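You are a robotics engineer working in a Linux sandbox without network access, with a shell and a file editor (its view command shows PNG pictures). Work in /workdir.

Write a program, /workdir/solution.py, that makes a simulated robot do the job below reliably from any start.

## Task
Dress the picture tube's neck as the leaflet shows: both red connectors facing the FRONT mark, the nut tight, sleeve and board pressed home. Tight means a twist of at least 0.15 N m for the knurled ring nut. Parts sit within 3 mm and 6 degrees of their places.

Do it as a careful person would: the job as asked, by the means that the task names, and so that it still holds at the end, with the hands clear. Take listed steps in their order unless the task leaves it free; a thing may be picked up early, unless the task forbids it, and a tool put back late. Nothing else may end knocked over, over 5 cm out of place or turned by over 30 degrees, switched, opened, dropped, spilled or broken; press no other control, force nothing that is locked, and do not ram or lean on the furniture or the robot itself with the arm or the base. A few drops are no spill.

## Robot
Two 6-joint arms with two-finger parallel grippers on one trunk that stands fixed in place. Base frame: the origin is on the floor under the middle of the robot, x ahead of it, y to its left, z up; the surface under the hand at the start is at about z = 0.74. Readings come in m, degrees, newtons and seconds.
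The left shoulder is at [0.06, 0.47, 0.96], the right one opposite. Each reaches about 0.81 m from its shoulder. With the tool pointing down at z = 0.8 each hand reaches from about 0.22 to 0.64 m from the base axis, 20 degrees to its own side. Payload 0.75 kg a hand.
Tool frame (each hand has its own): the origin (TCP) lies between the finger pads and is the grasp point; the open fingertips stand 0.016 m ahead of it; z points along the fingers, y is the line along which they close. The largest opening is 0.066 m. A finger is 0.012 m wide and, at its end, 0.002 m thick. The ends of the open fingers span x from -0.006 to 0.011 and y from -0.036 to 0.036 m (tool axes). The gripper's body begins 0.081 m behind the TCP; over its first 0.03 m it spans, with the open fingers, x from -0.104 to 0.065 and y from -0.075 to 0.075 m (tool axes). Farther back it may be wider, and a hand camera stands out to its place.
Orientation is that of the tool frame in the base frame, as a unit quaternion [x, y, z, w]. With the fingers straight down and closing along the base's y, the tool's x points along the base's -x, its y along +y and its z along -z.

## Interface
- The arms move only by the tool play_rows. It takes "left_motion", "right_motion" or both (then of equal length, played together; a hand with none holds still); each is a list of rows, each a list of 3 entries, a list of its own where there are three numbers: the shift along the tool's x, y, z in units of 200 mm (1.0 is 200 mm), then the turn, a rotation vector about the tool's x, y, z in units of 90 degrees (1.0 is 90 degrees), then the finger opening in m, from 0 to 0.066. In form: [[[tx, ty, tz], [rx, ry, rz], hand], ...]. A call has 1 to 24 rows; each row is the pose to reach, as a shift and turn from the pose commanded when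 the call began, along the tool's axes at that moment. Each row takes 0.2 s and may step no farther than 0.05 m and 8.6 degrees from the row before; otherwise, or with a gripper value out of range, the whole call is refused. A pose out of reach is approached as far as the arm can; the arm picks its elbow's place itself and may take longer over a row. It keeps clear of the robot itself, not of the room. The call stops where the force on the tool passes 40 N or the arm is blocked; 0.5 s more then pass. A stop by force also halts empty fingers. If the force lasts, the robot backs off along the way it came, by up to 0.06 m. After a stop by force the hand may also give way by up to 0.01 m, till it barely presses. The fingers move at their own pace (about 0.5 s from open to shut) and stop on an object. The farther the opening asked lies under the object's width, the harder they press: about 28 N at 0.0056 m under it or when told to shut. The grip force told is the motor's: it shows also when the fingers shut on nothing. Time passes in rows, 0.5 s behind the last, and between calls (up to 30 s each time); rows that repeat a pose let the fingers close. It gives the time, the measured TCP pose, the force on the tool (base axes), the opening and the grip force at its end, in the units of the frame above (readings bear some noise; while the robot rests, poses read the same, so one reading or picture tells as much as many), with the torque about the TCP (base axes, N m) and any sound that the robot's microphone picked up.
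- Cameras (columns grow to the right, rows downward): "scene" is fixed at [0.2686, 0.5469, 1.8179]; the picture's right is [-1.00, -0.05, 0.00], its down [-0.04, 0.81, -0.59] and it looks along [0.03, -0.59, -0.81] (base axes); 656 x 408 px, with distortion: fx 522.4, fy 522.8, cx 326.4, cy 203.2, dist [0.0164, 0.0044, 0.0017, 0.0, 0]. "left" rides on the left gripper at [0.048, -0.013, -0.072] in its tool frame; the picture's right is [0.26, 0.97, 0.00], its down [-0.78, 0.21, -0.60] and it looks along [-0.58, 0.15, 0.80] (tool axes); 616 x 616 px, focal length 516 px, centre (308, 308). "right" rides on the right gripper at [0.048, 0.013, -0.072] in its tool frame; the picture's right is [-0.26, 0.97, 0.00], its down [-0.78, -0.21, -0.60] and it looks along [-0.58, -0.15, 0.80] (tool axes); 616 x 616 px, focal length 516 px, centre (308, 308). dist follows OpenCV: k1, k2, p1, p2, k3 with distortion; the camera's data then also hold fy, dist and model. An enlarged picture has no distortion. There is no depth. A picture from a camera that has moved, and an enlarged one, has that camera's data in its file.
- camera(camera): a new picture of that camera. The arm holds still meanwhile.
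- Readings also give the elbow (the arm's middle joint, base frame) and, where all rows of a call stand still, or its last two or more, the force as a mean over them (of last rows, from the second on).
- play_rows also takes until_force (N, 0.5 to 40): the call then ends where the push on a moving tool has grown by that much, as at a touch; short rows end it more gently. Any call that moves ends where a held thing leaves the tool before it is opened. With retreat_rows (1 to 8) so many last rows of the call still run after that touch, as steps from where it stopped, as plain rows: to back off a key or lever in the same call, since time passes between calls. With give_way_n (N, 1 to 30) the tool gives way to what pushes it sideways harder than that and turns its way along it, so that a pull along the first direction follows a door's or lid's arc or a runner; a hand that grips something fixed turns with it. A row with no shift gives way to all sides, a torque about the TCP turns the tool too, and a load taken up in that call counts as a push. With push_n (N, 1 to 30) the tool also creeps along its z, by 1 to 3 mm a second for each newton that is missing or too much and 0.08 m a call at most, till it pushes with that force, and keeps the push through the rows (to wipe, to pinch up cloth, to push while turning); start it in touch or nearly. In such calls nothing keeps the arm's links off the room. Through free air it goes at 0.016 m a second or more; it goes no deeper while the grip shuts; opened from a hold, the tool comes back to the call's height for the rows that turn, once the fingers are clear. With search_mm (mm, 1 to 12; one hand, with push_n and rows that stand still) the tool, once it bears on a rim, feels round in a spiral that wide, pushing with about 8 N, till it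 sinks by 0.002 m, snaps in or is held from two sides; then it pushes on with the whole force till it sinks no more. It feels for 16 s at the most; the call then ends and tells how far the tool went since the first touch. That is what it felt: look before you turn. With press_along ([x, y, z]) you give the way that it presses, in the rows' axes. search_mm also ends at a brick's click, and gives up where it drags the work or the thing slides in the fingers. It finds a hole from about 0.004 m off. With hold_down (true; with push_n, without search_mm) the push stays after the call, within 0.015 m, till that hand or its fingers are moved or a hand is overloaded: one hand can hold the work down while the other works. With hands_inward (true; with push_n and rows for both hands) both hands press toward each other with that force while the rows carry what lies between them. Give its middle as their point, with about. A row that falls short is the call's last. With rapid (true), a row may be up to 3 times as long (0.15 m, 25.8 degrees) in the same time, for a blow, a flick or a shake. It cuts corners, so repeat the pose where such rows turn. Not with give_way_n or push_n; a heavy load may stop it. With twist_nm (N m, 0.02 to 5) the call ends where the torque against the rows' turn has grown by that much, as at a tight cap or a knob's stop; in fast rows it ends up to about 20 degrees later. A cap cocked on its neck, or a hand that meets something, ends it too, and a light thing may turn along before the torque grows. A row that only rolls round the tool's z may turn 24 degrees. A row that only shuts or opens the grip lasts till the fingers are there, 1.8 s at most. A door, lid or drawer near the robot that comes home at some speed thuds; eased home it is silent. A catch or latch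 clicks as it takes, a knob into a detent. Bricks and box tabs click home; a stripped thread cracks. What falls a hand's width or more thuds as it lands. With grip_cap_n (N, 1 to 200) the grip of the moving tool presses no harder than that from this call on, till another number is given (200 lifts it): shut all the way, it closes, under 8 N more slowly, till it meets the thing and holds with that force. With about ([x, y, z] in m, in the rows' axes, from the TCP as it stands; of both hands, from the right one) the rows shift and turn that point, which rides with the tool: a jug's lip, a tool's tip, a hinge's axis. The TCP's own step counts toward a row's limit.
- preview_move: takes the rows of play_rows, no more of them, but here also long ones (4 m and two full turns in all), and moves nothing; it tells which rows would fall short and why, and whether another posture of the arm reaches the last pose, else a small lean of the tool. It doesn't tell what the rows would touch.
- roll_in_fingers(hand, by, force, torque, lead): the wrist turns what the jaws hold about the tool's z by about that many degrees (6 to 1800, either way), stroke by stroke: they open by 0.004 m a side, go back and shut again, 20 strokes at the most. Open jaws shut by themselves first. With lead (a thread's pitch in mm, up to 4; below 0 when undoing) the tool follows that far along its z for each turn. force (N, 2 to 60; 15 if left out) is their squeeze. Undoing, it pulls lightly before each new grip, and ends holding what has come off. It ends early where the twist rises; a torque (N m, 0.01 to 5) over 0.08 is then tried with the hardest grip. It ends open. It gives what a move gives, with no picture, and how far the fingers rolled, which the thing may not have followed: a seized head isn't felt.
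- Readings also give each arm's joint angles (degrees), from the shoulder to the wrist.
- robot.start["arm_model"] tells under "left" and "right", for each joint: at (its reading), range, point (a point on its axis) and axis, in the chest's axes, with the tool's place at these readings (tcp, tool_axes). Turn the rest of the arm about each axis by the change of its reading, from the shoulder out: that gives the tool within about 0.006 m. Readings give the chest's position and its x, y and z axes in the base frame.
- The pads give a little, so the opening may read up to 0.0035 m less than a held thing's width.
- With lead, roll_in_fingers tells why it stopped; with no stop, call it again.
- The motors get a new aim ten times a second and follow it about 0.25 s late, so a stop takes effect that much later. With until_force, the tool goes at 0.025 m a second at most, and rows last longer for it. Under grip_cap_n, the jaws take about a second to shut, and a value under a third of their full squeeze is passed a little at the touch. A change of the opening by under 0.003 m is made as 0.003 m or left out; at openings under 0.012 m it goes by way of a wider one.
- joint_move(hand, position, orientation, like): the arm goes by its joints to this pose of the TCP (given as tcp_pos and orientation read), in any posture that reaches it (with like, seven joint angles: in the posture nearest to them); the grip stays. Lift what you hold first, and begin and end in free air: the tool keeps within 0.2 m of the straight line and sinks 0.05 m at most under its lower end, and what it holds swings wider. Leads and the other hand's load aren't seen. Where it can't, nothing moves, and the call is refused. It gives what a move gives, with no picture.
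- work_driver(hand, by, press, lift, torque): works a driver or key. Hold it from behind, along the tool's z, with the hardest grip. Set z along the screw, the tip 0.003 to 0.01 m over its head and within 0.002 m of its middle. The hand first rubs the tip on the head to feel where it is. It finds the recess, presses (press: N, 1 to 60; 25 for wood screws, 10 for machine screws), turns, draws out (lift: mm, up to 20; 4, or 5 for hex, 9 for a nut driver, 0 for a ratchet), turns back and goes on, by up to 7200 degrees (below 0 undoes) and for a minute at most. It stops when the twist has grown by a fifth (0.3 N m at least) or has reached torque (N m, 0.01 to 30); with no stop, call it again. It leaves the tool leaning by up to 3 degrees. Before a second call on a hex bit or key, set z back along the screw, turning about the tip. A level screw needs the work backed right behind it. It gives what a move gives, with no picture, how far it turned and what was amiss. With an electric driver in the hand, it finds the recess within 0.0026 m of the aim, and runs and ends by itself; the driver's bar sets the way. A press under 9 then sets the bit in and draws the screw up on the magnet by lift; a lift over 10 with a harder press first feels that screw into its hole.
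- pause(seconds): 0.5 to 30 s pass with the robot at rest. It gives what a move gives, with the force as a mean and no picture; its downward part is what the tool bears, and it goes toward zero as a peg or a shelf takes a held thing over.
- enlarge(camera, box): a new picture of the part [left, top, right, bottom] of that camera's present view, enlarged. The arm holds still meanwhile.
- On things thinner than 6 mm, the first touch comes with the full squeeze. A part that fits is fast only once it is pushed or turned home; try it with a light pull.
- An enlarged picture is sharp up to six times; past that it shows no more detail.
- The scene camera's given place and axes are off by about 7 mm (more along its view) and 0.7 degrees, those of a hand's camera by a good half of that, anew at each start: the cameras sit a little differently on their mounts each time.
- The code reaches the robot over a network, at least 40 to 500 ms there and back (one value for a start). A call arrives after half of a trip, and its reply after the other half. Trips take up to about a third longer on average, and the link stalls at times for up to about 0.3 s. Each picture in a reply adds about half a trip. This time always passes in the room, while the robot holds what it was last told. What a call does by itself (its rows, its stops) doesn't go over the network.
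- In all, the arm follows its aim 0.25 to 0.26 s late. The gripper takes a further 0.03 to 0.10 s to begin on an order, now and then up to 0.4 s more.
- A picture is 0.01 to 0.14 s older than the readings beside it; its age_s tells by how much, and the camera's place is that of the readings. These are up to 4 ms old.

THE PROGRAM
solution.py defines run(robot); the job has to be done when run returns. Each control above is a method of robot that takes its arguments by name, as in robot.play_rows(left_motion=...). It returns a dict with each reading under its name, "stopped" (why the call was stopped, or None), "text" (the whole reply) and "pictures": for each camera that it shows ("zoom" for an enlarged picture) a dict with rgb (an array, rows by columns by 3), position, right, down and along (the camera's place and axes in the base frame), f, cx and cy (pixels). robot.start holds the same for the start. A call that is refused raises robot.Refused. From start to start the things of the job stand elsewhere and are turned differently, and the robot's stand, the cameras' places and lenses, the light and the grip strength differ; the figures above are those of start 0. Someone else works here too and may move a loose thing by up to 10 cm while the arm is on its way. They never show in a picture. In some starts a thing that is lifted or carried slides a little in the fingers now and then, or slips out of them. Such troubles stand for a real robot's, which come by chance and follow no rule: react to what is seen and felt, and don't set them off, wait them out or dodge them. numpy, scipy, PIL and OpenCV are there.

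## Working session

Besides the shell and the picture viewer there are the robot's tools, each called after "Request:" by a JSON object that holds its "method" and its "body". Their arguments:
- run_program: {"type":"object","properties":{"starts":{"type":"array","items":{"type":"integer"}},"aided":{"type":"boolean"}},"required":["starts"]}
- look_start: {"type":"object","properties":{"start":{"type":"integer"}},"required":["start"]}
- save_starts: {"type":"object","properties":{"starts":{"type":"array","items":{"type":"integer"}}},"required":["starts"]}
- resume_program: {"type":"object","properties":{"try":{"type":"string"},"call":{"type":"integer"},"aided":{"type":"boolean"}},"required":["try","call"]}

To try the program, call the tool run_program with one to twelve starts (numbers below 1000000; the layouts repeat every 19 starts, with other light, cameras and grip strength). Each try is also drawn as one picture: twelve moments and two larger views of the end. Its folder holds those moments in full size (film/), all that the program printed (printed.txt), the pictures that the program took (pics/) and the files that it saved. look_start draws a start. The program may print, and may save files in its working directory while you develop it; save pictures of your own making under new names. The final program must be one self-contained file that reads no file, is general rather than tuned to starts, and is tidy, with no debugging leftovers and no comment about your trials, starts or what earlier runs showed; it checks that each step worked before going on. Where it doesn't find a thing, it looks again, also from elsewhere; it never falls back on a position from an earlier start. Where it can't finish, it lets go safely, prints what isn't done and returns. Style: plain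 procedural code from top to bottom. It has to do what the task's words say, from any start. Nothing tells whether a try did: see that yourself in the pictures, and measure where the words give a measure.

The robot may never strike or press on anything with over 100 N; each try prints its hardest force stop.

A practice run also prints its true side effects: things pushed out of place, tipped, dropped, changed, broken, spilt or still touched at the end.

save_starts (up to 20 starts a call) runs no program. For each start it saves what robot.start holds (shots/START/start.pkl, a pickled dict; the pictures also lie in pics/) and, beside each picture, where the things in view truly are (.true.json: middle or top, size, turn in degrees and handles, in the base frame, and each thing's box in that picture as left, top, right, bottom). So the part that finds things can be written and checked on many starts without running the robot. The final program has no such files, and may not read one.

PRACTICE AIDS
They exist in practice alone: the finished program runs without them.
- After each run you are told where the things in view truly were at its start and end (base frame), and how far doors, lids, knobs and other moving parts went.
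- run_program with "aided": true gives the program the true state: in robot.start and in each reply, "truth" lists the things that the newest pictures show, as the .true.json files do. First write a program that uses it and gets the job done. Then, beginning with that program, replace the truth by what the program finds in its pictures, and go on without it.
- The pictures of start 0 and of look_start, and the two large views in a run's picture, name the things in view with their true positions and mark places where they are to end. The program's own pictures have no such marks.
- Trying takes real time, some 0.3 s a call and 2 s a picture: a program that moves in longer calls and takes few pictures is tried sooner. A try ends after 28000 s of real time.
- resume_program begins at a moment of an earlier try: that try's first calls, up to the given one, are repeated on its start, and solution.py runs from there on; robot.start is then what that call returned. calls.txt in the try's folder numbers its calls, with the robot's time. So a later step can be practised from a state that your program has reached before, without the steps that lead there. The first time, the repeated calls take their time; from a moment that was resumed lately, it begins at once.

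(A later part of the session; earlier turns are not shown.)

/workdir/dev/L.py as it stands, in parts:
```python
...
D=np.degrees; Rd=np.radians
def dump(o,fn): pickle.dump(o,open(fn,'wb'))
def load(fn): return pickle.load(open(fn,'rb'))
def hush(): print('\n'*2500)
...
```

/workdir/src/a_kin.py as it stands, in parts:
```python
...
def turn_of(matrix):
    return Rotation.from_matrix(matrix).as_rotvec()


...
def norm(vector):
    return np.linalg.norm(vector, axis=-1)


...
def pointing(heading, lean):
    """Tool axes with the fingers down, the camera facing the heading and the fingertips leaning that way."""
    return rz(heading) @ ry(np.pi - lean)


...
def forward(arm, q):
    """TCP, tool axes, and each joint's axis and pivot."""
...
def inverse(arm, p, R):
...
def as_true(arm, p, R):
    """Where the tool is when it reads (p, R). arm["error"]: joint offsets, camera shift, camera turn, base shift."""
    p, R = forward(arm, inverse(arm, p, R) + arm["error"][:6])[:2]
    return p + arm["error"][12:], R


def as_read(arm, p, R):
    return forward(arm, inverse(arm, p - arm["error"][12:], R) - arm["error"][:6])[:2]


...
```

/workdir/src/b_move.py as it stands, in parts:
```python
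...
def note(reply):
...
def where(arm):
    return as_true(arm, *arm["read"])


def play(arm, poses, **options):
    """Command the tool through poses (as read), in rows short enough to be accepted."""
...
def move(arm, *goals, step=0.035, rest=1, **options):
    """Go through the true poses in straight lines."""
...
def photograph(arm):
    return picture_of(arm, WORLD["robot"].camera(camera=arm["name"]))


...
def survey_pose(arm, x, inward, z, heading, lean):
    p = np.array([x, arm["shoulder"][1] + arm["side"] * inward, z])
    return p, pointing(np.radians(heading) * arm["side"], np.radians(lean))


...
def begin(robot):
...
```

View /workdir/pics/a.png

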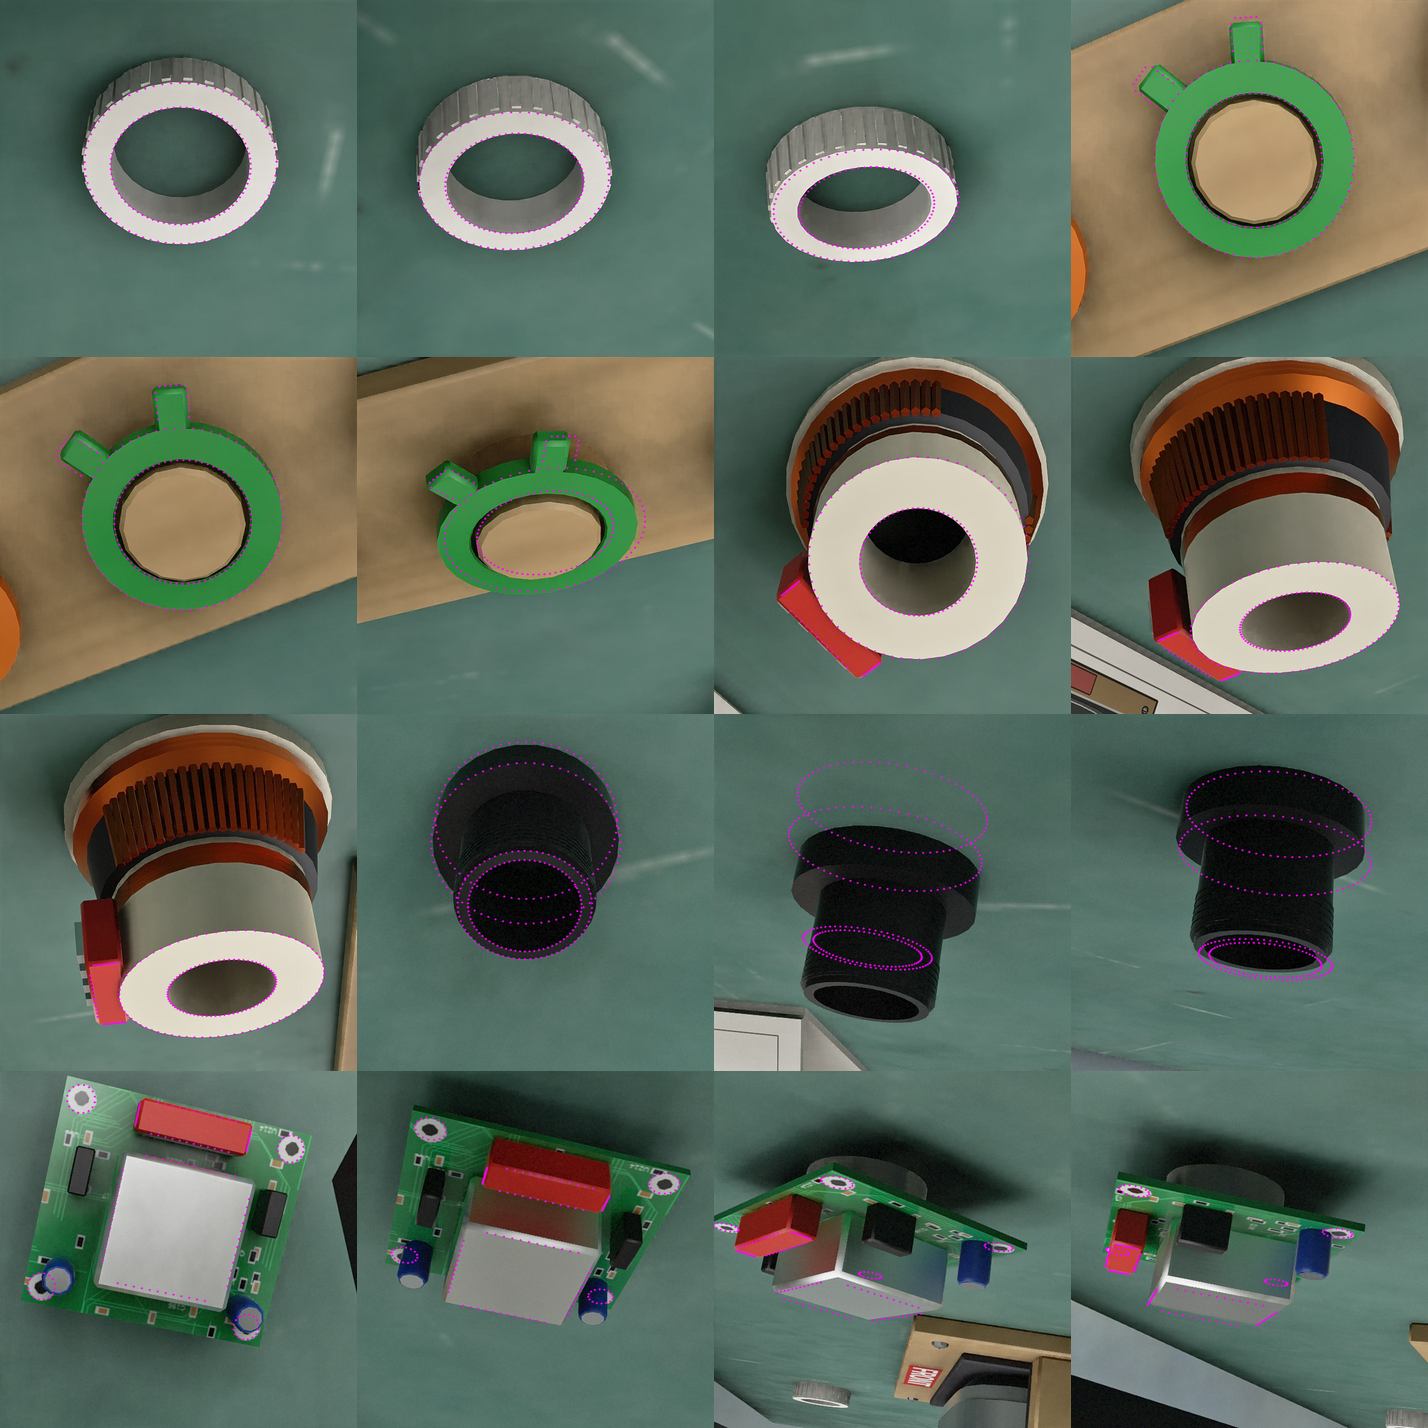

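```bash
cat > /workdir/solution.py <<'EOF'
import sys
sys.path.insert(0,'/workdir/dev')
from L import *
def run(robot):
    begin(robot)
    for arm in ARMS.values(): move(arm,survey_pose(arm,*PARKED))
    arm=ARMS['right']; log=[]
    for p,R in (([0.36,-0.1,1.0],pointing(0.3,0)),([0.30,-0.3,0.86],pointing(0.3,0.1)),([0.42,-0.04,1.0],pointing(0.6,0.4))):
        move(arm,(np.array([*p[:2],1.05]),R),(np.array(p),R),rest=2)
        q0=inverse(arm,*arm['aim']); L=[]
        amp=Rd([1.0,-1.6,1.6,1.6,1.2,1.6])
        for s in [0,.25,.5,.75,1,.875,.75,.625,.5,.375,.25,.125,0,-.125,-.25,-.5,-.75,-1,-.875,-.75,-.625,-.5,-.375,-.25,-.125,0,.125,.25,.5,'p','p','p']:
            if s=='p': r=note(robot.pause(seconds=4))
            else: r=play(arm,[forward(arm,q0+amp*s)[:2]]*2)
            L.append((inverse(arm,*arm['aim'])-q0,inverse(arm,*arm['read'])-q0,np.r_[r['right_ft_force'],r['right_torque']],inverse(arm,*arm['read'])))
        log.append(L)
    dump((log,arm),'fr.pkl'); hush()
EOF
```

```text
(no output)
```

Request:
{"method": "run_program", "body": {"starts": [35,22]}}

```text
start 35: the program ran to its end; ended at 162 s after 101 calls; force stops 0; side effects: none; picture: runs/011_start35/film.png
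truly, at the start (base frame, m): deflection yoke middle [0.44, 0.05, 0.763], turned -158.0 degrees; purity ring middle [0.391, -0.406, 0.76], turned -78.0 degrees; four-pole ring middle [0.397, -0.272, 0.76], turned -113.0 degrees; six-pole ring middle [0.394, -0.34, 0.76], turned -88.0 degrees; magnet sleeve middle [0.399, 0.132, 0.756], turned -97.0 degrees; knurled ring nut middle [0.235, -0.318, 0.745], turned -86.0 degrees; neck board middle [0.299, 0.143, 0.754], turned -129.0 degrees; peg board middle [0.397, -0.34, 0.752], turned -93.0 degrees
truly, at the end (base frame, m): deflection yoke middle [0.44, 0.05, 0.763], turned -158.0 degrees; purity ring middle [0.391, -0.406, 0.76], turned -78.0 degrees; four-pole ring middle [0.397, -0.272, 0.76], turned -113.0 degrees; six-pole ring middle [0.394, -0.34, 0.76], turned -88.0 degrees; magnet sleeve middle [0.399, 0.132, 0.756], turned -97.0 degrees; knurled ring nut middle [0.235, -0.318, 0.745], turned -86.0 degrees; neck board middle [0.299, 0.143, 0.754], turned -129.0 degrees; leaflet middle [0.648, -0.191, 0.873], turned -96.0 degrees; peg board middle [0.397, -0.34, 0.752], turned -93.0 degrees

start 22: the program ran to its end; ended at 144 s after 101 calls; force stops 0; side effects: none; picture: runs/011_start22/film.png
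truly, at the start (base frame, m): deflection yoke middle [0.427, 0.082, 0.763], turned -113.0 degrees; purity ring middle [0.489, -0.356, 0.76], turned -70.0 degrees; four-pole ring middle [0.477, -0.223, 0.76], turned -105.0 degrees; six-pole ring middle [0.483, -0.29, 0.76], turned -80.0 degrees; magnet sleeve middle [0.548, 0.209, 0.756], turned -115.0 degrees; knurled ring nut middle [0.394, -0.205, 0.745], turned 6.0 degrees; neck board middle [0.259, 0.154, 0.754], turned 12.0 degrees
truly, at the end (base frame, m): deflection yoke middle [0.427, 0.082, 0.763], turned -113.0 degrees; purity ring middle [0.489, -0.356, 0.76], turned -70.0 degrees; four-pole ring middle [0.477, -0.223, 0.76], turned -105.0 degrees; six-pole ring middle [0.483, -0.29, 0.76], turned -80.0 degrees; magnet sleeve middle [0.548, 0.209, 0.756], turned -115.0 degrees; knurled ring nut middle [0.394, -0.205, 0.745], turned 6.0 degrees; neck board middle [0.259, 0.154, 0.754], turned 12.0 degrees; leaflet middle [0.687, -0.066, 0.873], turned -80.0 degrees; peg board middle [0.486, -0.289, 0.752], turned -85.0 degrees
```

```bash
cd /workdir/dev; cat > u6.py <<'EOF'
from L import *
import glob
np.set_printoptions(precision=2,floatmode='fixed')
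for k,run in enumerate(sorted(glob.glob('../runs/011_*'))):
    log,arm=load(run+'/fr.pkl')
    for j,L in enumerate(log):
        lag=np.array([D(c-r) for c,r,f,q in L]); tau=[]
        for c,r,f,q in L:
            p,R,ax,pv=forward(arm,q); J=np.r_[np.cross(ax,p-pv).T,ax.T]; tau.append(-J.T@f)
        tau=np.array(tau)
        print(run[-7:],j,'lag+',lag[4],'lag-',lag[17],'width',np.abs(lag[4]-lag[17]),'kp',np.array([np.polyfit(Rd(lag[:,i]),tau[:,i],1)[0] for i in range(6)]).round(0))
        print('      zero-torque lag',np.array([D(np.roots(np.polyfit(Rd(lag[:,i]),tau[:,i],1))[0]) for i in range(6)]))
        if k==0 and j==0:
            for (c,r,f,q),t in zip(L,tau): print(D(c),D(r),t)
EOF
python u6.py
```

```text
start22 0 lag+ [ 0.00 -1.19  0.44  0.18  0.14 -0.11] lag- [-0.13  0.55 -0.49 -0.30  0.05 -0.14] width [0.13 1.73 0.93 0.49 0.09 0.04] kp [ 65.00 -18.00 105.00  20.00 121.00   2.00]
      zero-torque lag [ 0.10 -0.41 -0.22 -0.08 -0.02 -0.27]
[ 0.00  0.00  0.00 -0.00  0.00  0.00] [ 0.08 -0.12 -0.86  0.18  0.50  0.01] [ 0.16  0.63  0.66  0.01  0.12 -0.02]
[ 0.25 -0.40  0.40  0.40  0.30  0.40] [ 0.18 -0.03 -0.05  0.31  0.41  0.56] [ 0.09  0.80  1.47  0.09  0.71 -0.00]
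[ 0.50 -0.80  0.80  0.80  0.60  0.80] [ 0.29 -0.11  0.18  0.79  0.61  0.66] [-0.14  0.05  1.18 -0.01  1.07  0.02]
[ 0.75 -1.20  1.20  1.20  0.90  1.20] [ 0.69 -0.10  0.90  1.01  0.77  1.05] [ 0.21 -0.28  0.97  0.15  1.09  0.02]
[ 1.00 -1.60  1.60  1.60  1.20  1.60] [ 1.00 -0.41  1.16  1.42  1.06  1.71] [0.06 0.74 2.12 0.05 1.45 0.03]
[ 0.87 -1.40  1.40  1.40  1.05  1.40] [ 0.81 -0.61  1.39  1.66  0.95  1.62] [ 0.29 -0.02  0.86  0.12  0.72 -0.03]
[ 0.75 -1.20  1.20  1.20  0.90  1.20] [ 0.80 -0.61  1.39  1.33  0.80  1.15] [ 0.22 -0.30  0.58  0.03  0.57  0.02]
[ 0.62 -1.00  1.00  1.00  0.75  1.00] [ 0.66 -0.62  1.38  1.33  0.83  1.01] [-0.54 -1.19 -1.38 -0.28 -0.51 -0.02]
[ 0.50 -0.80  0.80  0.80  0.60  0.80] [ 0.56 -0.63  1.21  1.09  0.76  1.03] [-0.33 -0.42 -0.73 -0.16 -0.50 -0.00]
[ 0.37 -0.60  0.60  0.60  0.45  0.60] [ 0.35 -0.57  0.60  1.10  0.82  0.72] [-0.27 -0.56 -1.38 -0.17 -0.86  0.03]
[ 0.25 -0.40  0.40  0.40  0.30  0.40] [ 0.37 -0.51  0.53  0.71  0.58  0.74] [-0.43 -0.45 -1.08 -0.22 -0.78  0.02]
[ 0.12 -0.20  0.20  0.20  0.15  0.20] [ 0.03 -0.57  0.42  0.72  0.42  0.52] [ 0.15 -0.44 -1.44  0.01 -1.04 -0.03]
[ 0.00  0.00  0.00 -0.00  0.00  0.00] [ 0.01 -0.33  0.24  0.25  0.02  0.06] [-0.43 -0.05 -0.24 -0.13 -0.26  0.02]
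[-0.12  0.20 -0.20 -0.20 -0.15 -0.20] [-0.15 -0.16  0.14  0.16  0.03  0.01] [-0.14 -0.12 -1.23 -0.04 -1.07  0.01]
[-0.25  0.40 -0.40 -0.40 -0.30 -0.40] [-0.14 -0.20  0.20 -0.22 -0.42 -0.33] [-0.16 -0.21 -1.06 -0.14 -0.90 -0.01]
[-0.50  0.80 -0.80 -0.80 -0.60 -0.80] [-0.56  0.43 -0.49 -0.14 -0.27 -0.74] [-0.23 -0.26 -1.75 -0.14 -1.39  0.03]
[-0.75  1.20 -1.20 -1.20 -0.90 -1.20] [-0.66  0.93 -0.96 -1.01 -0.76 -0.92] [-0.14 -0.93 -2.12 -0.16 -1.27 -0.03]
[-1.00  1.60 -1.60 -1.60 -1.20 -1.60] [-0.87  1.05 -1.11 -1.30 -1.25 -1.46] [-0.66  0.01 -0.99 -0.34 -0.95 -0.01]
[-0.88  1.40 -1.40 -1.40 -1.05 -1.40] [-0.91  0.97 -0.98 -1.12 -1.45 -1.62] [-0.11 -0.57 -1.56 -0.01 -0.96  0.01]
[-0.75  1.20 -1.20 -1.20 -0.90 -1.20] [-0.91  0.97 -0.98 -1.12 -1.45 -1.62] [ 0.14 -0.01  0.10  0.12  0.13  0.01]
[-0.62  1.00 -1.00 -1.00 -0.75 -1.00] [-0.76  1.03 -1.01 -1.01 -0.82 -1.02] [-0.23 -0.06  0.30 -0.03  0.29  0.01]
[-0.50  0.80 -0.80 -0.80 -0.60 -0.80] [-0.63  1.00 -0.96 -0.92 -0.91 -0.89] [-0.16  0.17  0.58 -0.00  0.50 -0.00]
[-0.37  0.60 -0.60 -0.60 -0.45 -0.60] [-0.40  1.07 -0.73 -0.79 -0.71 -0.66] [0.13 0.60 1.72 0.14 1.17 0.02]
[-0.25  0.40 -0.40 -0.40 -0.30 -0.40] [-0.32  1.05 -0.40 -0.40 -0.76 -0.61] [ 0.16  0.73  1.40  0.08  0.87 -0.02]
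[-0.12  0.20 -0.20 -0.20 -0.15 -0.20] [-0.36  1.07 -0.35 -0.09 -0.48 -0.31] [-0.09 -0.11  1.19  0.04  1.18  0.06]
[ 0.00  0.00  0.00 -0.00  0.00  0.00] [-0.05  0.91 -0.04 -0.18 -0.56  0.01] [-0.11  0.73  2.29  0.04  1.63  0.04]
[ 0.12 -0.20  0.20  0.20  0.15  0.20] [ 0.02  1.00 -0.22  0.21 -0.04 -0.05] [ 0.26  0.11  1.46  0.18  1.29 -0.00]
[ 0.25 -0.40  0.40  0.40  0.30  0.40] [0.19 0.66 0.18 0.21 0.06 0.24] [-0.01 -0.01  1.43  0.07  1.23 -0.01]
[ 0.50 -0.80  0.80  0.80  0.60  0.80] [ 0.44 -0.02  1.06  0.77  0.29  0.80] [-0.27  0.10  1.80 -0.06  1.36  0.02]
[ 0.50 -0.80  0.80  0.80  0.60  0.80] [ 0.42 -0.19  1.25  0.85  0.18  0.78] [0.37 0.00 1.64 0.18 1.32 0.02]
[ 0.50 -0.80  0.80  0.80  0.60  0.80] [ 0.44 -0.25  1.21  0.77  0.20  0.80] [-0.11  0.05  1.34 -0.01  1.05  0.05]
[ 0.50 -0.80  0.80  0.80  0.60  0.80] [ 0.39 -0.38  1.34  0.85  0.13  0.75] [ 0.27  0.07  1.04  0.11  0.79 -0.00]
start22 1 lag+ [-0.01 -0.64  0.32 -0.27  0.53  0.37] lag- [-0.08  0.58 -0.65 -1.04  0.29  0.63] width [0.07 1.23 0.97 0.77 0.24 0.26] kp [ -3.00   9.00 140.00   8.00 126.00  -1.00]
      zero-torque lag [ 0.10  1.14 -0.11 -0.80  0.26  0.98]
start22 2 lag+ [ 0.21 -1.14  0.24  0.01  0.26 -0.09] lag- [ 0.06  0.39 -0.26 -0.43 -0.13  0.10] width [0.14 1.52 0.50 0.44 0.39 0.19] kp [  1.00   7.00 161.00  13.00 199.00   3.00]
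      zero-torque lag [-1.88  0.24 -0.07 -0.24 -0.11 -0.06]
start35 0 lag+ [ 0.21 -1.09  0.20  0.03  0.26  0.24] lag- [-0.07  0.21 -0.10 -0.44 -0.34 -0.30] width [0.28 1.30 0.30 0.47 0.60 0.54] kp [ 18.00  -9.00 170.00  15.00 214.00   2.00]
      zero-torque lag [-0.13 -0.97  0.12 -0.20 -0.17 -0.18]
start35 1 lag+ [ 0.11 -0.55  0.17 -0.19  0.68  0.44] lag- [-0.11  0.47 -0.59 -0.96  0.18  0.52] width [0.22 1.02 0.77 0.77 0.50 0.09] kp [  8.00  -3.00 150.00  15.00 124.00   1.00]
      zero-torque lag [ 0.31 -2.70 -0.04 -0.54  0.19  0.22]
start35 2 lag+ [ 0.11 -1.46  0.57 -0.02 -0.14 -0.04] lag- [-0.13 -0.10  0.50 -0.47 -0.94 -0.04] width [0.25 1.36 0.07 0.45 0.79 0.00] kp [ 12.00 -12.00 141.00  15.00  94.00   1.00]
      zero-torque lag [-0.03 -1.79  0.18 -0.17 -0.40  0.28]
```

```bash
cd /workdir/dev; head -c 1500 ../runs/011_start22/calls.txt; cat > u6.py <<'EOF'
from L import *
import glob
np.set_printoptions(precision=2,floatmode='fixed')
log,arm=load('../runs/011_start35/fr.pkl')
for L in log[:1]:
    q0=L[0][3]-L[0][1]; p0,R0=forward(arm,q0)[:2]
    for c,r,f,q in L:
        pc,Rc=forward(arm,q0+c)[:2]; p,R=forward(arm,q)[:2]
        print(D(c),D(r),(pc-p0)*1000,(p-p0)*1000,f[:3])
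EOF
python u6.py
```

```text
1 3.2 s play_rows
2 6.2 s play_rows
3 10.0 s play_rows
4 11.0 s play_rows
5 11.9 s play_rows
6 12.9 s play_rows
7 13.9 s play_rows
8 15.0 s play_rows
9 16.0 s play_rows
10 17.0 s play_rows
11 18.0 s play_rows
12 19.0 s play_rows
13 20.0 s play_rows
14 21.0 s play_rows
15 22.0 s play_rows
16 23.0 s play_rows
17 23.9 s play_rows
18 24.9 s play_rows
19 25.9 s play_rows
20 26.9 s play_rows
21 27.9 s play_rows
22 28.9 s play_rows
23 29.9 s play_rows
24 30.9 s play_rows
25 31.9 s play_rows
26 32.9 s play_rows
27 33.8 s play_rows
28 34.8 s play_rows
29 35.8 s play_rows
30 36.8 s play_rows
31 37.8 s play_rows
32 38.8 s play_rows
33 43.4 s pause
34 48.0 s pause
35 52.5 s pause
36 56.1 s play_rows
37 57.1 s play_rows
38 58.1 s play_rows
39 59.1 s play_rows
40 60.1 s play_rows
41 61.1 s play_rows
42 62.0 s play_rows
43 63.0 s play_rows
44 64.0 s play_rows
45 65.0 s play_rows
46 66.0 s play_rows
47 67.0 s play_rows
48 68.0 s play_rows
49 69.0 s play_rows
50 70.0 s play_rows
51 70.9 s play_rows
52 71.9 s play_rows
53 72.9 s play_rows
54 73.9 s play_rows
55 74.9 s play_rows
56 75.9 s play_rows
57 76.9 s play_rows
58 77.9 s play_rows
59 78.9 s play_rows
60 79.9 s play_rows
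61 80.8 s play_rows
62 81.8 s play_rows
63 82.8 s play_rows
64 83.8 s play_rows
65 84.8 s play_rows
66 89.4 s pause
67 94.0 s pause
68 98.5 s pause
69 101.9 s play_rows
70 102.9 s play_rows
71 103.9 s play_rows
72 104.9 s play_rows
73 105.9 s play_rows
74 106.9 s play_rows
75 107.9 s play_rows
76 108.9 s play_rows
77 109.[0.00 0.00 0.00 0.00 0.00 0.00] [-0.21 -0.17 -0.73  0.27  0.34  0.06] [ 0.00 -0.00  0.00] [1.50 0.50 5.20] [ 0.60 -0.20  2.00]
[ 0.25 -0.40  0.40  0.40  0.30  0.40] [ 0.10 -0.19  0.09  0.32  0.27  0.37] [-4.45  0.00  1.23] [-2.40  0.10  1.10] [3.00 2.00 1.10]
[ 0.50 -0.80  0.80  0.80  0.60  0.80] [ 0.24 -0.14  0.05  0.78  0.94  0.62] [-8.91 -0.04  2.47] [-5.90  0.20  1.00] [1.50 0.30 0.10]
[ 0.75 -1.20  1.20  1.20  0.90  1.20] [ 0.43 -0.20  0.63  1.33  1.00  0.90] [-13.36  -0.11   3.71] [-10.10   0.50  -1.50] [3.60 3.30 0.30]
[ 1.00 -1.60  1.60  1.60  1.20  1.60] [ 0.79 -0.51  1.40  1.57  0.94  1.36] [-17.81  -0.22   4.95] [-14.90   0.60  -2.90] [5.00 5.90 0.20]
[ 0.88 -1.40  1.40  1.40  1.05  1.40] [ 0.80 -0.52  1.35  1.57  1.15  1.38] [-15.58  -0.16   4.33] [-15.30   0.20  -2.60] [1.00 3.30 0.70]
[ 0.75 -1.20  1.20  1.20  0.90  1.20] [ 0.77 -0.55  1.36  1.65  1.10  1.22] [-13.36  -0.11   3.71] [-15.20   0.30  -2.40] [ 0.00  1.50 -1.40]
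[ 0.62 -1.00  1.00  1.00  0.75  1.00] [ 0.82 -0.53  1.21  1.17  1.05  1.29] [-11.13  -0.07   3.09] [-13.80   0.10  -1.80] [-1.80 -2.60 -1.50]
[ 0.50 -0.80  0.80  0.80  0.60  0.80] [ 0.57 -0.52  0.73  1.18  1.05  1.05] [-8.91 -0.04  2.47] [-11.10   0.30   0.60] [-2.20 -3.90 -2.10]
[ 0.38 -0.60  0.60  0.60  0.45  0.60] [ 0.51 -0.55  0.67  0.78  0.88  0.65] [-6.68 -0.01  1.85] [-9.10 -0.30  1.10] [-3.00 -3.40 -1.60]
[ 0.25 -0.40  0.40  0.40  0.30  0.40] [ 0.38 -0.53  0.51  0.78  0.70  0.41] [-4.45  0.00  1.23] [-7.50 -0.00  1.80] [-3.30 -4.40 -1.30]
[ 0.12 -0.20  0.20  0.20  0.15  0.20] [ 0.34 -0.43  0.35  0.24  0.17  0.38] [-2.23  0.01  0.62] [-4.20  0.60  1.70] [-1.30 -1.20 -0.20]
[0.00 0.00 0.00 0.00 0.00 0.00] [ 0.20 -0.14  0.15  0.23  0.24  0.36] [ 0.00 -0.00  0.00] [-2.90  0.40  0.40] [-4.00 -5.10 -1.20]
[-0.13  0.20 -0.20 -0.20 -0.15 -0.20] [ 0.04  0.07 -0.08  0.31  0.34  0.08] [ 2.23 -0.01 -0.62] [-1.60  0.20 -0.20] [-3.90 -5.00 -1.30]
[-0.25  0.40 -0.40 -0.40 -0.30 -0.40] [ 0.07  0.07 -0.07 -0.24 -0.09 -0.34] [ 4.45 -0.04 -1.23] [ 0.60  0.30 -0.20] [-3.40 -4.00 -0.50]
[-0.50  0.80 -0.80 -0.80 -0.60 -0.80] [-0.43  0.57 -0.47 -0.31 -0.44 -0.83] [ 8.91 -0.12 -2.46] [ 5.90 -0.10 -2.30] [-2.90 -3.50 -0.20]
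[-0.75  1.20 -1.20 -1.20 -0.90 -1.20] [-0.45  1.09 -1.24 -1.18 -0.49 -0.82] [13.36 -0.23 -3.68] [10.50  0.40 -2.60] [-3.10 -4.00 -0.80]
[-1.00  1.60 -1.60 -1.60 -1.20 -1.60] [-0.93  1.39 -1.50 -1.16 -0.86 -1.30] [17.81 -0.38 -4.90] [15.10 -0.30 -3.70] [-4.10 -4.40 -1.70]
[-0.88  1.40 -1.40 -1.40 -1.05 -1.40] [-0.95  1.42 -1.55 -1.16 -0.84 -1.32] [15.58 -0.30 -4.29] [15.30 -0.30 -3.70] [-0.80 -1.50 -0.20]
[-0.75  1.20 -1.20 -1.20 -0.90 -1.20] [-0.93  1.37 -1.45 -1.07 -0.96 -1.31] [13.36 -0.23 -3.68] [15.00  0.00 -3.80] [0.50 0.80 0.80]
[-0.62  1.00 -1.00 -1.00 -0.75 -1.00] [-0.77  1.31 -1.20 -1.08 -0.99 -1.03] [11.13 -0.17 -3.07] [13.40  0.20 -4.60] [2.70 4.50 0.90]
[-0.50  0.80 -0.80 -0.80 -0.60 -0.80] [-0.60  1.31 -1.18 -0.87 -0.59 -0.87] [ 8.91 -0.12 -2.46] [10.80  0.50 -4.80] [ 1.60  2.10 -0.30]
[-0.37  0.60 -0.60 -0.60 -0.45 -0.60] [-0.37  1.22 -0.74 -0.65 -0.52 -0.65] [ 6.68 -0.07 -1.85] [ 7.50  0.70 -6.30] [4.30 4.30 0.90]
[-0.25  0.40 -0.40 -0.40 -0.30 -0.40] [-0.38  1.27 -0.82 -0.32 -0.46 -0.67] [ 4.45 -0.04 -1.23] [ 6.80  1.50 -6.30] [2.70 3.50 0.90]
[-0.13  0.20 -0.20 -0.20 -0.15 -0.20] [-0.28  1.23 -0.65 -0.18 -0.27 -0.58] [ 2.23 -0.01 -0.62] [ 4.90  1.30 -6.90] [ 2.00  3.50 -0.30]
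[0.00 0.00 0.00 0.00 0.00 0.00] [-0.16  1.19 -0.46  0.04  0.17 -0.35] [ 0.00 -0.00  0.00] [ 2.10  0.70 -7.50] [ 1.50  1.70 -0.70]
[ 0.12 -0.20  0.20  0.20  0.15  0.20] [-0.05  1.14 -0.42  0.04  0.18 -0.12] [-2.23  0.01  0.62] [ 1.30  1.10 -7.30] [5.60 5.80 0.50]
[ 0.25 -0.40  0.40  0.40  0.30  0.40] [ 0.07  0.89 -0.15  0.35  0.49  0.45] [-4.45  0.00  1.23] [-1.80  0.70 -6.60] [ 3.20  3.20 -0.30]
[ 0.50 -0.80  0.80  0.80  0.60  0.80] [0.47 0.35 0.51 0.60 0.46 0.84] [-8.91 -0.04  2.47] [-6.70  1.20 -5.50] [5.70 6.10 1.50]
[ 0.50 -0.80  0.80  0.80  0.60  0.80] [0.49 0.22 0.63 0.60 0.46 0.86] [-8.91 -0.04  2.47] [-7.20  0.90 -5.10] [4.20 5.10 1.30]
[ 0.50 -0.80  0.80  0.80  0.60  0.80] [0.53 0.24 0.50 0.61 0.57 0.91] [-8.91 -0.04  2.47] [-7.40  1.20 -4.60] [3.50 4.40 0.70]
[ 0.50 -0.80  0.80  0.80  0.60  0.80] [0.50 0.12 0.61 0.69 0.51 0.87] [-8.91 -0.04  2.47] [-7.60  1.00 -4.10] [2.70 2.90 0.80]
```

```bash
cat > /workdir/solution.py <<'EOF'
import sys
sys.path.insert(0,'/workdir/dev')
from L import *
BAND=Rd([0.3,1.1,0.5,0.4,0.4,0.2])
def nudge(arm,goal,n=1):
    q,aim=inverse(arm,*arm['read']),inverse(arm,*arm['aim']); err=inverse(arm,*as_read(arm,*goal))-q
    way=np.sign(err)*(np.abs(err)>Rd([0.03,0.08,0.08,0.1,0.1,0.2]))
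    flip=way*(way!=arm['way'])*BAND
    play(arm,[forward(arm,aim+flip+err*np.abs(way)*k/n)[:2] for k in range(1,n+1)]+[forward(arm,aim+flip+err*np.abs(way))[:2]])
    arm['way']=np.where(way!=0,way,arm['way'])
def cart(arm,goal,n=1,gain=1):
    p,R=where(arm); a=as_true(arm,*arm['aim']); e=goal[0]-p
    return move(arm,(a[0]+e*[gain,gain,1],goal[1]@R.T@a[1]),step=norm(e)/n+1e-6)
def err(arm,goal):
    p,R=where(arm); return np.r_[(p-goal[0])*1000,D(norm(turn_of(R@goal[1].T)))]
def run(robot):
    begin(robot); np.set_printoptions(precision=1,floatmode='fixed')
    for arm in ARMS.values(): move(arm,survey_pose(arm,*PARKED))
    arm=ARMS['right']
    for p,R in (([0.36,-0.1,0.98],pointing(0.3,0)),([0.30,-0.3,0.88],pointing(0.3,0.1)),([0.455,-0.01,0.98],pointing(0.5,0.4))):
      for f in (nudge,cart):
        p=np.array(p); move(arm,(p+[-0.05,-0.05,0.04],R),(p+[0,0,0.03],R),(p,R),rest=2)
        lag=inverse(arm,*arm['aim'])-inverse(arm,*arm['read']); arm['way']=np.sign(lag)
        print(f.__name__,p)
        o=[err(arm,(p,R))]
        for k in range(6): f(arm,(p,R)); o.append(err(arm,(p,R)))
        print(np.array(o).T); o=[]
        for k in range(1,11): g=(p-UP*0.009*k,R); f(arm,g,3); o.append(err(arm,g))
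        pic=photograph(arm)
        print(np.array(o).T,(pic['tool'][0]-where(arm)[0])*1000,D(turn_of(pic['tool'][1]@where(arm)[1].T))*10)
        move(arm,(p+[0,0,0.05],R))
    hush()
EOF
```

```text
(no output)
```

Request:
{"method": "run_program", "body": {"starts": [35]}}

```text
start 35: the program ran to its end; ended at 177 s after 116 calls; force stops 0; side effects: none; picture: runs/012_start35/film.png
truly, at the start (base frame, m): deflection yoke middle [0.44, 0.05, 0.763], turned -158.0 degrees; purity ring middle [0.391, -0.406, 0.76], turned -78.0 degrees; four-pole ring middle [0.397, -0.272, 0.76], turned -113.0 degrees; six-pole ring middle [0.394, -0.34, 0.76], turned -88.0 degrees; magnet sleeve middle [0.399, 0.132, 0.756], turned -97.0 degrees; knurled ring nut middle [0.235, -0.318, 0.745], turned -86.0 degrees; neck board middle [0.299, 0.143, 0.754], turned -129.0 degrees; peg board middle [0.397, -0.34, 0.752], turned -93.0 degrees
truly, at the end (base frame, m): deflection yoke middle [0.44, 0.05, 0.763], turned -158.0 degrees; purity ring middle [0.391, -0.406, 0.76], turned -78.0 degrees; four-pole ring middle [0.397, -0.272, 0.76], turned -113.0 degrees; six-pole ring middle [0.394, -0.34, 0.76], turned -88.0 degrees; magnet sleeve middle [0.399, 0.132, 0.756], turned -97.0 degrees; knurled ring nut middle [0.235, -0.318, 0.745], turned -86.0 degrees; neck board middle [0.299, 0.143, 0.754], turned -129.0 degrees; leaflet middle [0.648, -0.191, 0.873], turned -96.0 degrees; peg board middle [0.397, -0.34, 0.752], turned -93.0 degrees
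```

```bash
cd /workdir; grep -v '^$' runs/012_start35/printed.txt
```

```text
nudge [ 0.4 -0.1  1.0]
[[-0.2 -0.1  0.1 -1.2 -0.8  0.9  1.5]
 [ 2.1  0.2 -0.1 -0.2 -1.2 -0.3  1.3]
 [ 5.3 -0.4 -1.4 -3.4 -1.3  0.0  0.7]
 [ 0.6  0.2  0.3  0.3  0.5  0.3  0.6]]
[[-0.6  0.2 -0.3  0.7  0.0 -0.1 -0.2 -0.4  0.0  0.5]
 [-0.4  0.5 -0.3  0.2  1.4 -1.6  0.5  0.4  1.1 -0.8]
 [ 1.5  3.2  0.0 -1.1 -0.1  0.7  0.2  0.7 -0.7 -0.1]
 [ 0.3  0.3  0.2  0.6  0.5  0.2  0.3  0.3  0.5  0.2]] [-0.6 -0.8  0.3] [ 0.1 -0.1  0.1]
cart [ 0.4 -0.1  1.0]
[[-0.4 -0.8 -0.8  0.6  1.1  0.6 -0.4]
 [ 1.6  0.6  0.2 -0.7 -0.4 -0.9 -1.0]
 [ 5.3 -0.6 -1.5 -1.8 -3.6 -3.5 -1.4]
 [ 0.5  0.2  0.3  0.3  0.2  0.4  0.6]]
[[ 0.9 -0.1 -1.2 -0.8  0.6  1.2  0.6  1.0 -0.7 -2.7]
 [ 1.2  1.7  0.3 -0.2  0.3 -0.4 -0.5  0.3 -1.5 -2.2]
 [ 2.8  5.0  4.7 -0.7 -0.1  0.3 -0.8  0.3  0.1 -2.6]
 [ 0.5  0.7  0.5  0.2  0.2  0.3  0.4  0.3  0.2  1.2]] [-0.7 -0.2  0.2] [ 0.8 -0.5 -1.0]
nudge [ 0.3 -0.3  0.9]
[[ 1.9 -0.1 -1.7  0.7 -0.1 -0.3 -0.5]
 [ 1.7  0.3 -1.0  0.7 -1.1  0.7 -0.7]
 [ 4.6 -0.7 -1.6  0.7  0.2 -0.4 -0.7]
 [ 0.8  0.2  0.7  0.8  0.5  0.5  0.4]]
[[ 1.0 -1.0  0.3  1.3  0.1 -0.8 -0.4  0.3 -1.1  1.1]
 [ 1.8 -0.3  0.9 -0.1  0.4 -0.0  0.1  0.0 -0.6  0.4]
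 [ 1.5 -1.6  0.8  0.7 -0.0 -0.7  0.7 -0.2 -0.4  0.8]
 [ 0.3  0.3  0.3  0.6  0.6  0.2  0.3  0.2  0.4  0.2]] [-0.9 -0.6  0.1] [ 1.4 -0.0  0.7]
cart [ 0.3 -0.3  0.9]
[[ 2.6 -0.4 -0.8 -1.6 -1.7  0.3  0.5]
 [ 2.0 -0.3 -0.1 -0.3 -0.7 -0.4 -0.3]
 [ 2.5 -1.0 -1.0 -0.9 -0.6  0.0  0.1]
 [ 0.6  0.2  0.1  0.3  0.4  0.2  0.2]]
[[ 2.3 -0.5  0.2  0.6  0.3 -0.4 -0.6  0.8  0.7 -0.8]
 [ 2.9  1.4 -0.7  0.1  0.4 -0.0  0.2  1.0  0.3 -0.5]
 [ 3.5 -0.2  0.7  0.6 -0.3 -0.6 -0.5  0.5  0.9 -0.9]
 [ 0.8  0.3  0.2  0.2  0.3  0.3  0.6  0.3  0.2  0.4]] [-0.9 -0.5  0.2] [ 0.6 -0.1 -0.4]
nudge [ 0.5 -0.0  1.0]
[[-1.0 -0.7  1.0 -0.1 -1.5 -1.2  1.9]
 [ 2.1  0.5 -0.2  0.3  0.5 -0.2  0.0]
 [ 4.8 -1.6 -1.0 -2.2 -2.9 -0.4  1.1]
 [ 0.4  0.2  0.1  0.2  0.4  0.7  0.3]]
[[-0.9 -0.1  0.7  0.7 -1.1  0.6  0.4 -0.7 -0.3 -0.6]
 [-0.2  1.0 -0.4 -0.6  0.5 -0.6  0.4 -0.1 -1.5 -0.7]
 [-4.0  3.5 -1.2 -3.1  0.1  0.7  0.2 -0.3 -3.5  1.2]
 [ 0.3  0.5  0.2  0.4  0.5  0.1  0.2  0.2  0.3  0.3]] [-1.0 -0.7  0.4] [-0.5 -0.1 -0.6]
cart [ 0.5 -0.0  1.0]
[[-0.5 -0.5 -0.6 -1.3  0.3  1.6  1.5]
 [ 2.3  0.7  0.3 -0.9 -1.1  0.5  0.8]
 [ 4.2 -2.1 -3.3 -3.2  0.1  1.0 -1.5]
 [ 0.5  0.1  0.2  0.7  0.4  0.3  0.3]]
[[-0.0  0.1  0.7 -0.7  0.5 -0.6 -0.5  0.1 -0.1 -0.9]
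 [-0.8 -0.9 -0.4  0.3  0.5 -0.2  0.2  1.0  0.7  0.3]
 [-4.1  1.8  3.7  1.2  6.3  0.9 -2.5  0.2  1.5  0.8]
 [ 0.3  0.2  0.2  0.4  0.8  0.3  0.6  0.3  0.4  0.3]] [-1.0 -0.6 -0.2] [ 0.1 -0.2  0.1]
```

```bash
cat > /workdir/solution.py <<'EOF'
import sys
sys.path.insert(0,'/workdir/dev')
from L import *
def run(robot):
    begin(robot); np.set_printoptions(precision=2,floatmode='fixed')
    for arm in ARMS.values(): move(arm,survey_pose(arm,*PARKED))
    for h in ('right','left'):
      arm=ARMS[h]
      for s in SURVEY[::2]:
        r=move(arm,survey_pose(arm,*s),rest=2); a=where(arm)
        pic=photograph(arm); r=note(robot.pause(seconds=0.5)); b=where(arm); pic2=photograph(arm)
        t=pic['tool']; q=np.array(r[h+'_joint angles'])[[0,1,3,4,5,6]]
        print(h,(a[0]-t[0])*1000,(b[0]-t[0])*1000,(pic2['tool'][0]-t[0])*1000,D(turn_of(b[1]@t[1].T)),q-D(pic2['joints']))
      move(arm,survey_pose(arm,*PARKED))
    hush()
EOF
```

```text
(no output)
```

Request:
{"method": "run_program", "body": {"starts": [35,22]}}

```text
start 35: the program ran to its end; ended at 74 s after 52 calls; force stops 0; side effects: none; picture: runs/013_start35/film.png
truly, at the start (base frame, m): deflection yoke middle [0.44, 0.05, 0.763], turned -158.0 degrees; purity ring middle [0.391, -0.406, 0.76], turned -78.0 degrees; four-pole ring middle [0.397, -0.272, 0.76], turned -113.0 degrees; six-pole ring middle [0.394, -0.34, 0.76], turned -88.0 degrees; magnet sleeve middle [0.399, 0.132, 0.756], turned -97.0 degrees; knurled ring nut middle [0.235, -0.318, 0.745], turned -86.0 degrees; neck board middle [0.299, 0.143, 0.754], turned -129.0 degrees; peg board middle [0.397, -0.34, 0.752], turned -93.0 degrees
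truly, at the end (base frame, m): deflection yoke middle [0.44, 0.05, 0.763], turned -158.0 degrees; purity ring middle [0.391, -0.406, 0.76], turned -78.0 degrees; four-pole ring middle [0.397, -0.272, 0.76], turned -113.0 degrees; six-pole ring middle [0.394, -0.34, 0.76], turned -88.0 degrees; magnet sleeve middle [0.399, 0.132, 0.756], turned -97.0 degrees; knurled ring nut middle [0.235, -0.318, 0.745], turned -86.0 degrees; neck board middle [0.299, 0.143, 0.754], turned -129.0 degrees; peg board middle [0.397, -0.34, 0.752], turned -93.0 degrees

start 22: the program ran to its end; ended at 63 s after 52 calls; force stops 0; side effects: none; picture: runs/013_start22/film.png
truly, at the start (base frame, m): deflection yoke middle [0.427, 0.082, 0.763], turned -113.0 degrees; purity ring middle [0.489, -0.356, 0.76], turned -70.0 degrees; four-pole ring middle [0.477, -0.223, 0.76], turned -105.0 degrees; six-pole ring middle [0.483, -0.29, 0.76], turned -80.0 degrees; magnet sleeve middle [0.548, 0.209, 0.756], turned -115.0 degrees; knurled ring nut middle [0.394, -0.205, 0.745], turned 6.0 degrees; neck board middle [0.259, 0.154, 0.754], turned 12.0 degrees
truly, at the end (base frame, m): deflection yoke middle [0.427, 0.082, 0.763], turned -113.0 degrees; purity ring middle [0.489, -0.356, 0.76], turned -70.0 degrees; four-pole ring middle [0.477, -0.223, 0.76], turned -105.0 degrees; six-pole ring middle [0.483, -0.29, 0.76], turned -80.0 degrees; magnet sleeve middle [0.548, 0.209, 0.756], turned -115.0 degrees; knurled ring nut middle [0.394, -0.205, 0.745], turned 6.0 degrees; neck board middle [0.259, 0.154, 0.754], turned 12.0 degrees
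```

```bash
cd /workdir; cat runs/013_start*/printed.txt | grep -v '^$'
```

```text
right [-0.13  1.12 -0.06] [-0.03  1.12  0.14] [ 0.03 -0.00  0.21] [0.06 0.08 0.06] [  0.21 -11.18  11.24   0.09   0.09   0.08]
right [ 0.06  0.88 -0.34] [ 0.16  0.88 -0.14] [-0.01 -0.02  0.21] [-0.01  0.01  0.04] [  0.15 -11.25  11.27  -0.02   0.04   0.07]
right [ 0.06  0.91 -0.32] [ 0.16  0.91 -0.22] [0.02 0.11 0.01] [ 0.03 -0.02  0.10] [  0.13 -11.18  11.23   0.01   0.07   0.04]
right [ 0.02  1.05 -0.03] [-0.08  0.95 -0.23] [ 0.00 -0.10 -0.20] [0.09 0.15 0.14] [  0.10 -11.07  11.05   0.05  -0.02  -0.03]
right [ 0.13  1.09 -0.03] [0.13 1.19 0.07] [0.00 0.03 0.10] [-0.04  0.15  0.10] [  0.06 -10.92  10.85   0.12   0.10  -0.08]
right [ 0.03  1.20 -0.19] [-0.07  1.20 -0.19] [-0.10  0.01 -0.00] [0.03 0.01 0.13] [  0.19 -11.13  11.10   0.06  -0.03   0.03]
left [-0.24 -0.17 -0.03] [-0.14 -0.17  0.17] [0.14 0.00 0.22] [ 0.05 -0.01  0.04] [  3.38 -11.26  11.29  -5.17   0.05 -27.67]
left [-0.48  0.20  0.34] [-0.38  0.30  0.64] [0.12 0.02 0.31] [ 0.07 -0.04  0.16] [  -6.99  -11.28   11.32  -39.08    0.08 -187.81]
left [-0.19  0.01 -0.01] [-0.09 -0.09  0.09] [ 0.13 -0.11  0.21] [-0.03  0.04  0.01] [  11.77  -11.30   11.30  -16.79    0.03 -124.20]
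left [-0.20 -0.27  0.12] [-0.30 -0.17 -0.08] [-0.11  0.10 -0.11] [0.03 0.06 0.08] [ 98.16 -11.17  11.15  -9.80   0.13  30.45]
left [-0.29 -0.24 -0.26] [-0.29 -0.34 -0.16] [ 0.00 -0.03  0.10] [0.04 0.04 0.11] [126.54 -11.13  11.14   8.28   0.10 109.55]
left [-0.50 -0.16  0.30] [-0.60 -0.06  0.30] [-0.10 -0.01 -0.10] [-0.05  0.03  0.17] [ 44.41 -11.28  11.30  52.76   0.04 170.94]
right [ 0.91  0.42 -0.46] [ 1.01  0.42 -0.16] [ 0.15 -0.00  0.22] [-0.09  0.01  0.11] [  0.17 -11.07  11.19  -0.01  -0.02   0.05]
right [ 0.73  0.28 -0.11] [0.73 0.28 0.09] [ 0.10 -0.02  0.31] [ 0.00 -0.04 -0.05] [  0.13 -11.08  11.13  -0.09   0.01   0.05]
right [ 0.63  0.32 -0.06] [0.73 0.42 0.14] [0.14 0.01 0.22] [-0.05 -0.02  0.07] [  0.14 -11.05  11.07  -0.10   0.11  -0.03]
right [ 0.67  0.88 -0.12] [ 0.47  0.78 -0.32] [-0.11 -0.11 -0.21] [ 0.06  0.06 -0.05] [ -0.05 -10.95  11.03   0.03   0.05  -0.11]
right [ 0.60  0.49 -0.53] [ 0.50  0.59 -0.33] [0.01 0.14 0.10] [-0.07  0.08  0.05] [ -0.00 -11.07  11.16   0.01  -0.03  -0.16]
right [ 0.75  0.58 -0.08] [0.65 0.58 0.02] [-0.11 -0.08  0.10] [-0.11  0.03  0.14] [  0.10 -11.02  10.95   0.04   0.09  -0.02]
left [-0.31 -0.04  0.02] [-0.11 -0.04  0.32] [ 0.15 -0.10  0.22] [-0.04  0.02  0.11] [  3.10 -11.24  11.24  -4.84   0.10 -28.07]
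left [-0.21  0.02  0.04] [-0.21  0.12  0.34] [0.00 0.02 0.31] [0.01 0.04 0.00] [  -7.34  -11.27   11.20  -38.79    0.07 -187.91]
left [-0.09  0.08 -0.13] [0.01 0.08 0.17] [ 0.14 -0.01  0.22] [-0.14 -0.01 -0.03] [  12.02  -11.21   11.26  -16.97   -0.01 -123.72]
left [-0.28 -0.08  0.16] [-0.38  0.02 -0.04] [-0.11  0.10 -0.11] [-0.10  0.06  0.05] [ 98.56 -11.26  11.17  -9.65   0.10  30.47]
left [-0.43 -0.04 -0.28] [-0.43 -0.24 -0.18] [-0.09 -0.14  0.10] [-0.05 -0.05  0.01] [126.62 -11.31  11.33   8.13  -0.07 109.39]
left [-0.17 -0.25 -0.30] [-0.37 -0.25 -0.30] [-0.10  0.08 -0.00] [-0.03  0.01 -0.05] [ 44.35 -11.27  11.35  53.36  -0.07 170.78]
```

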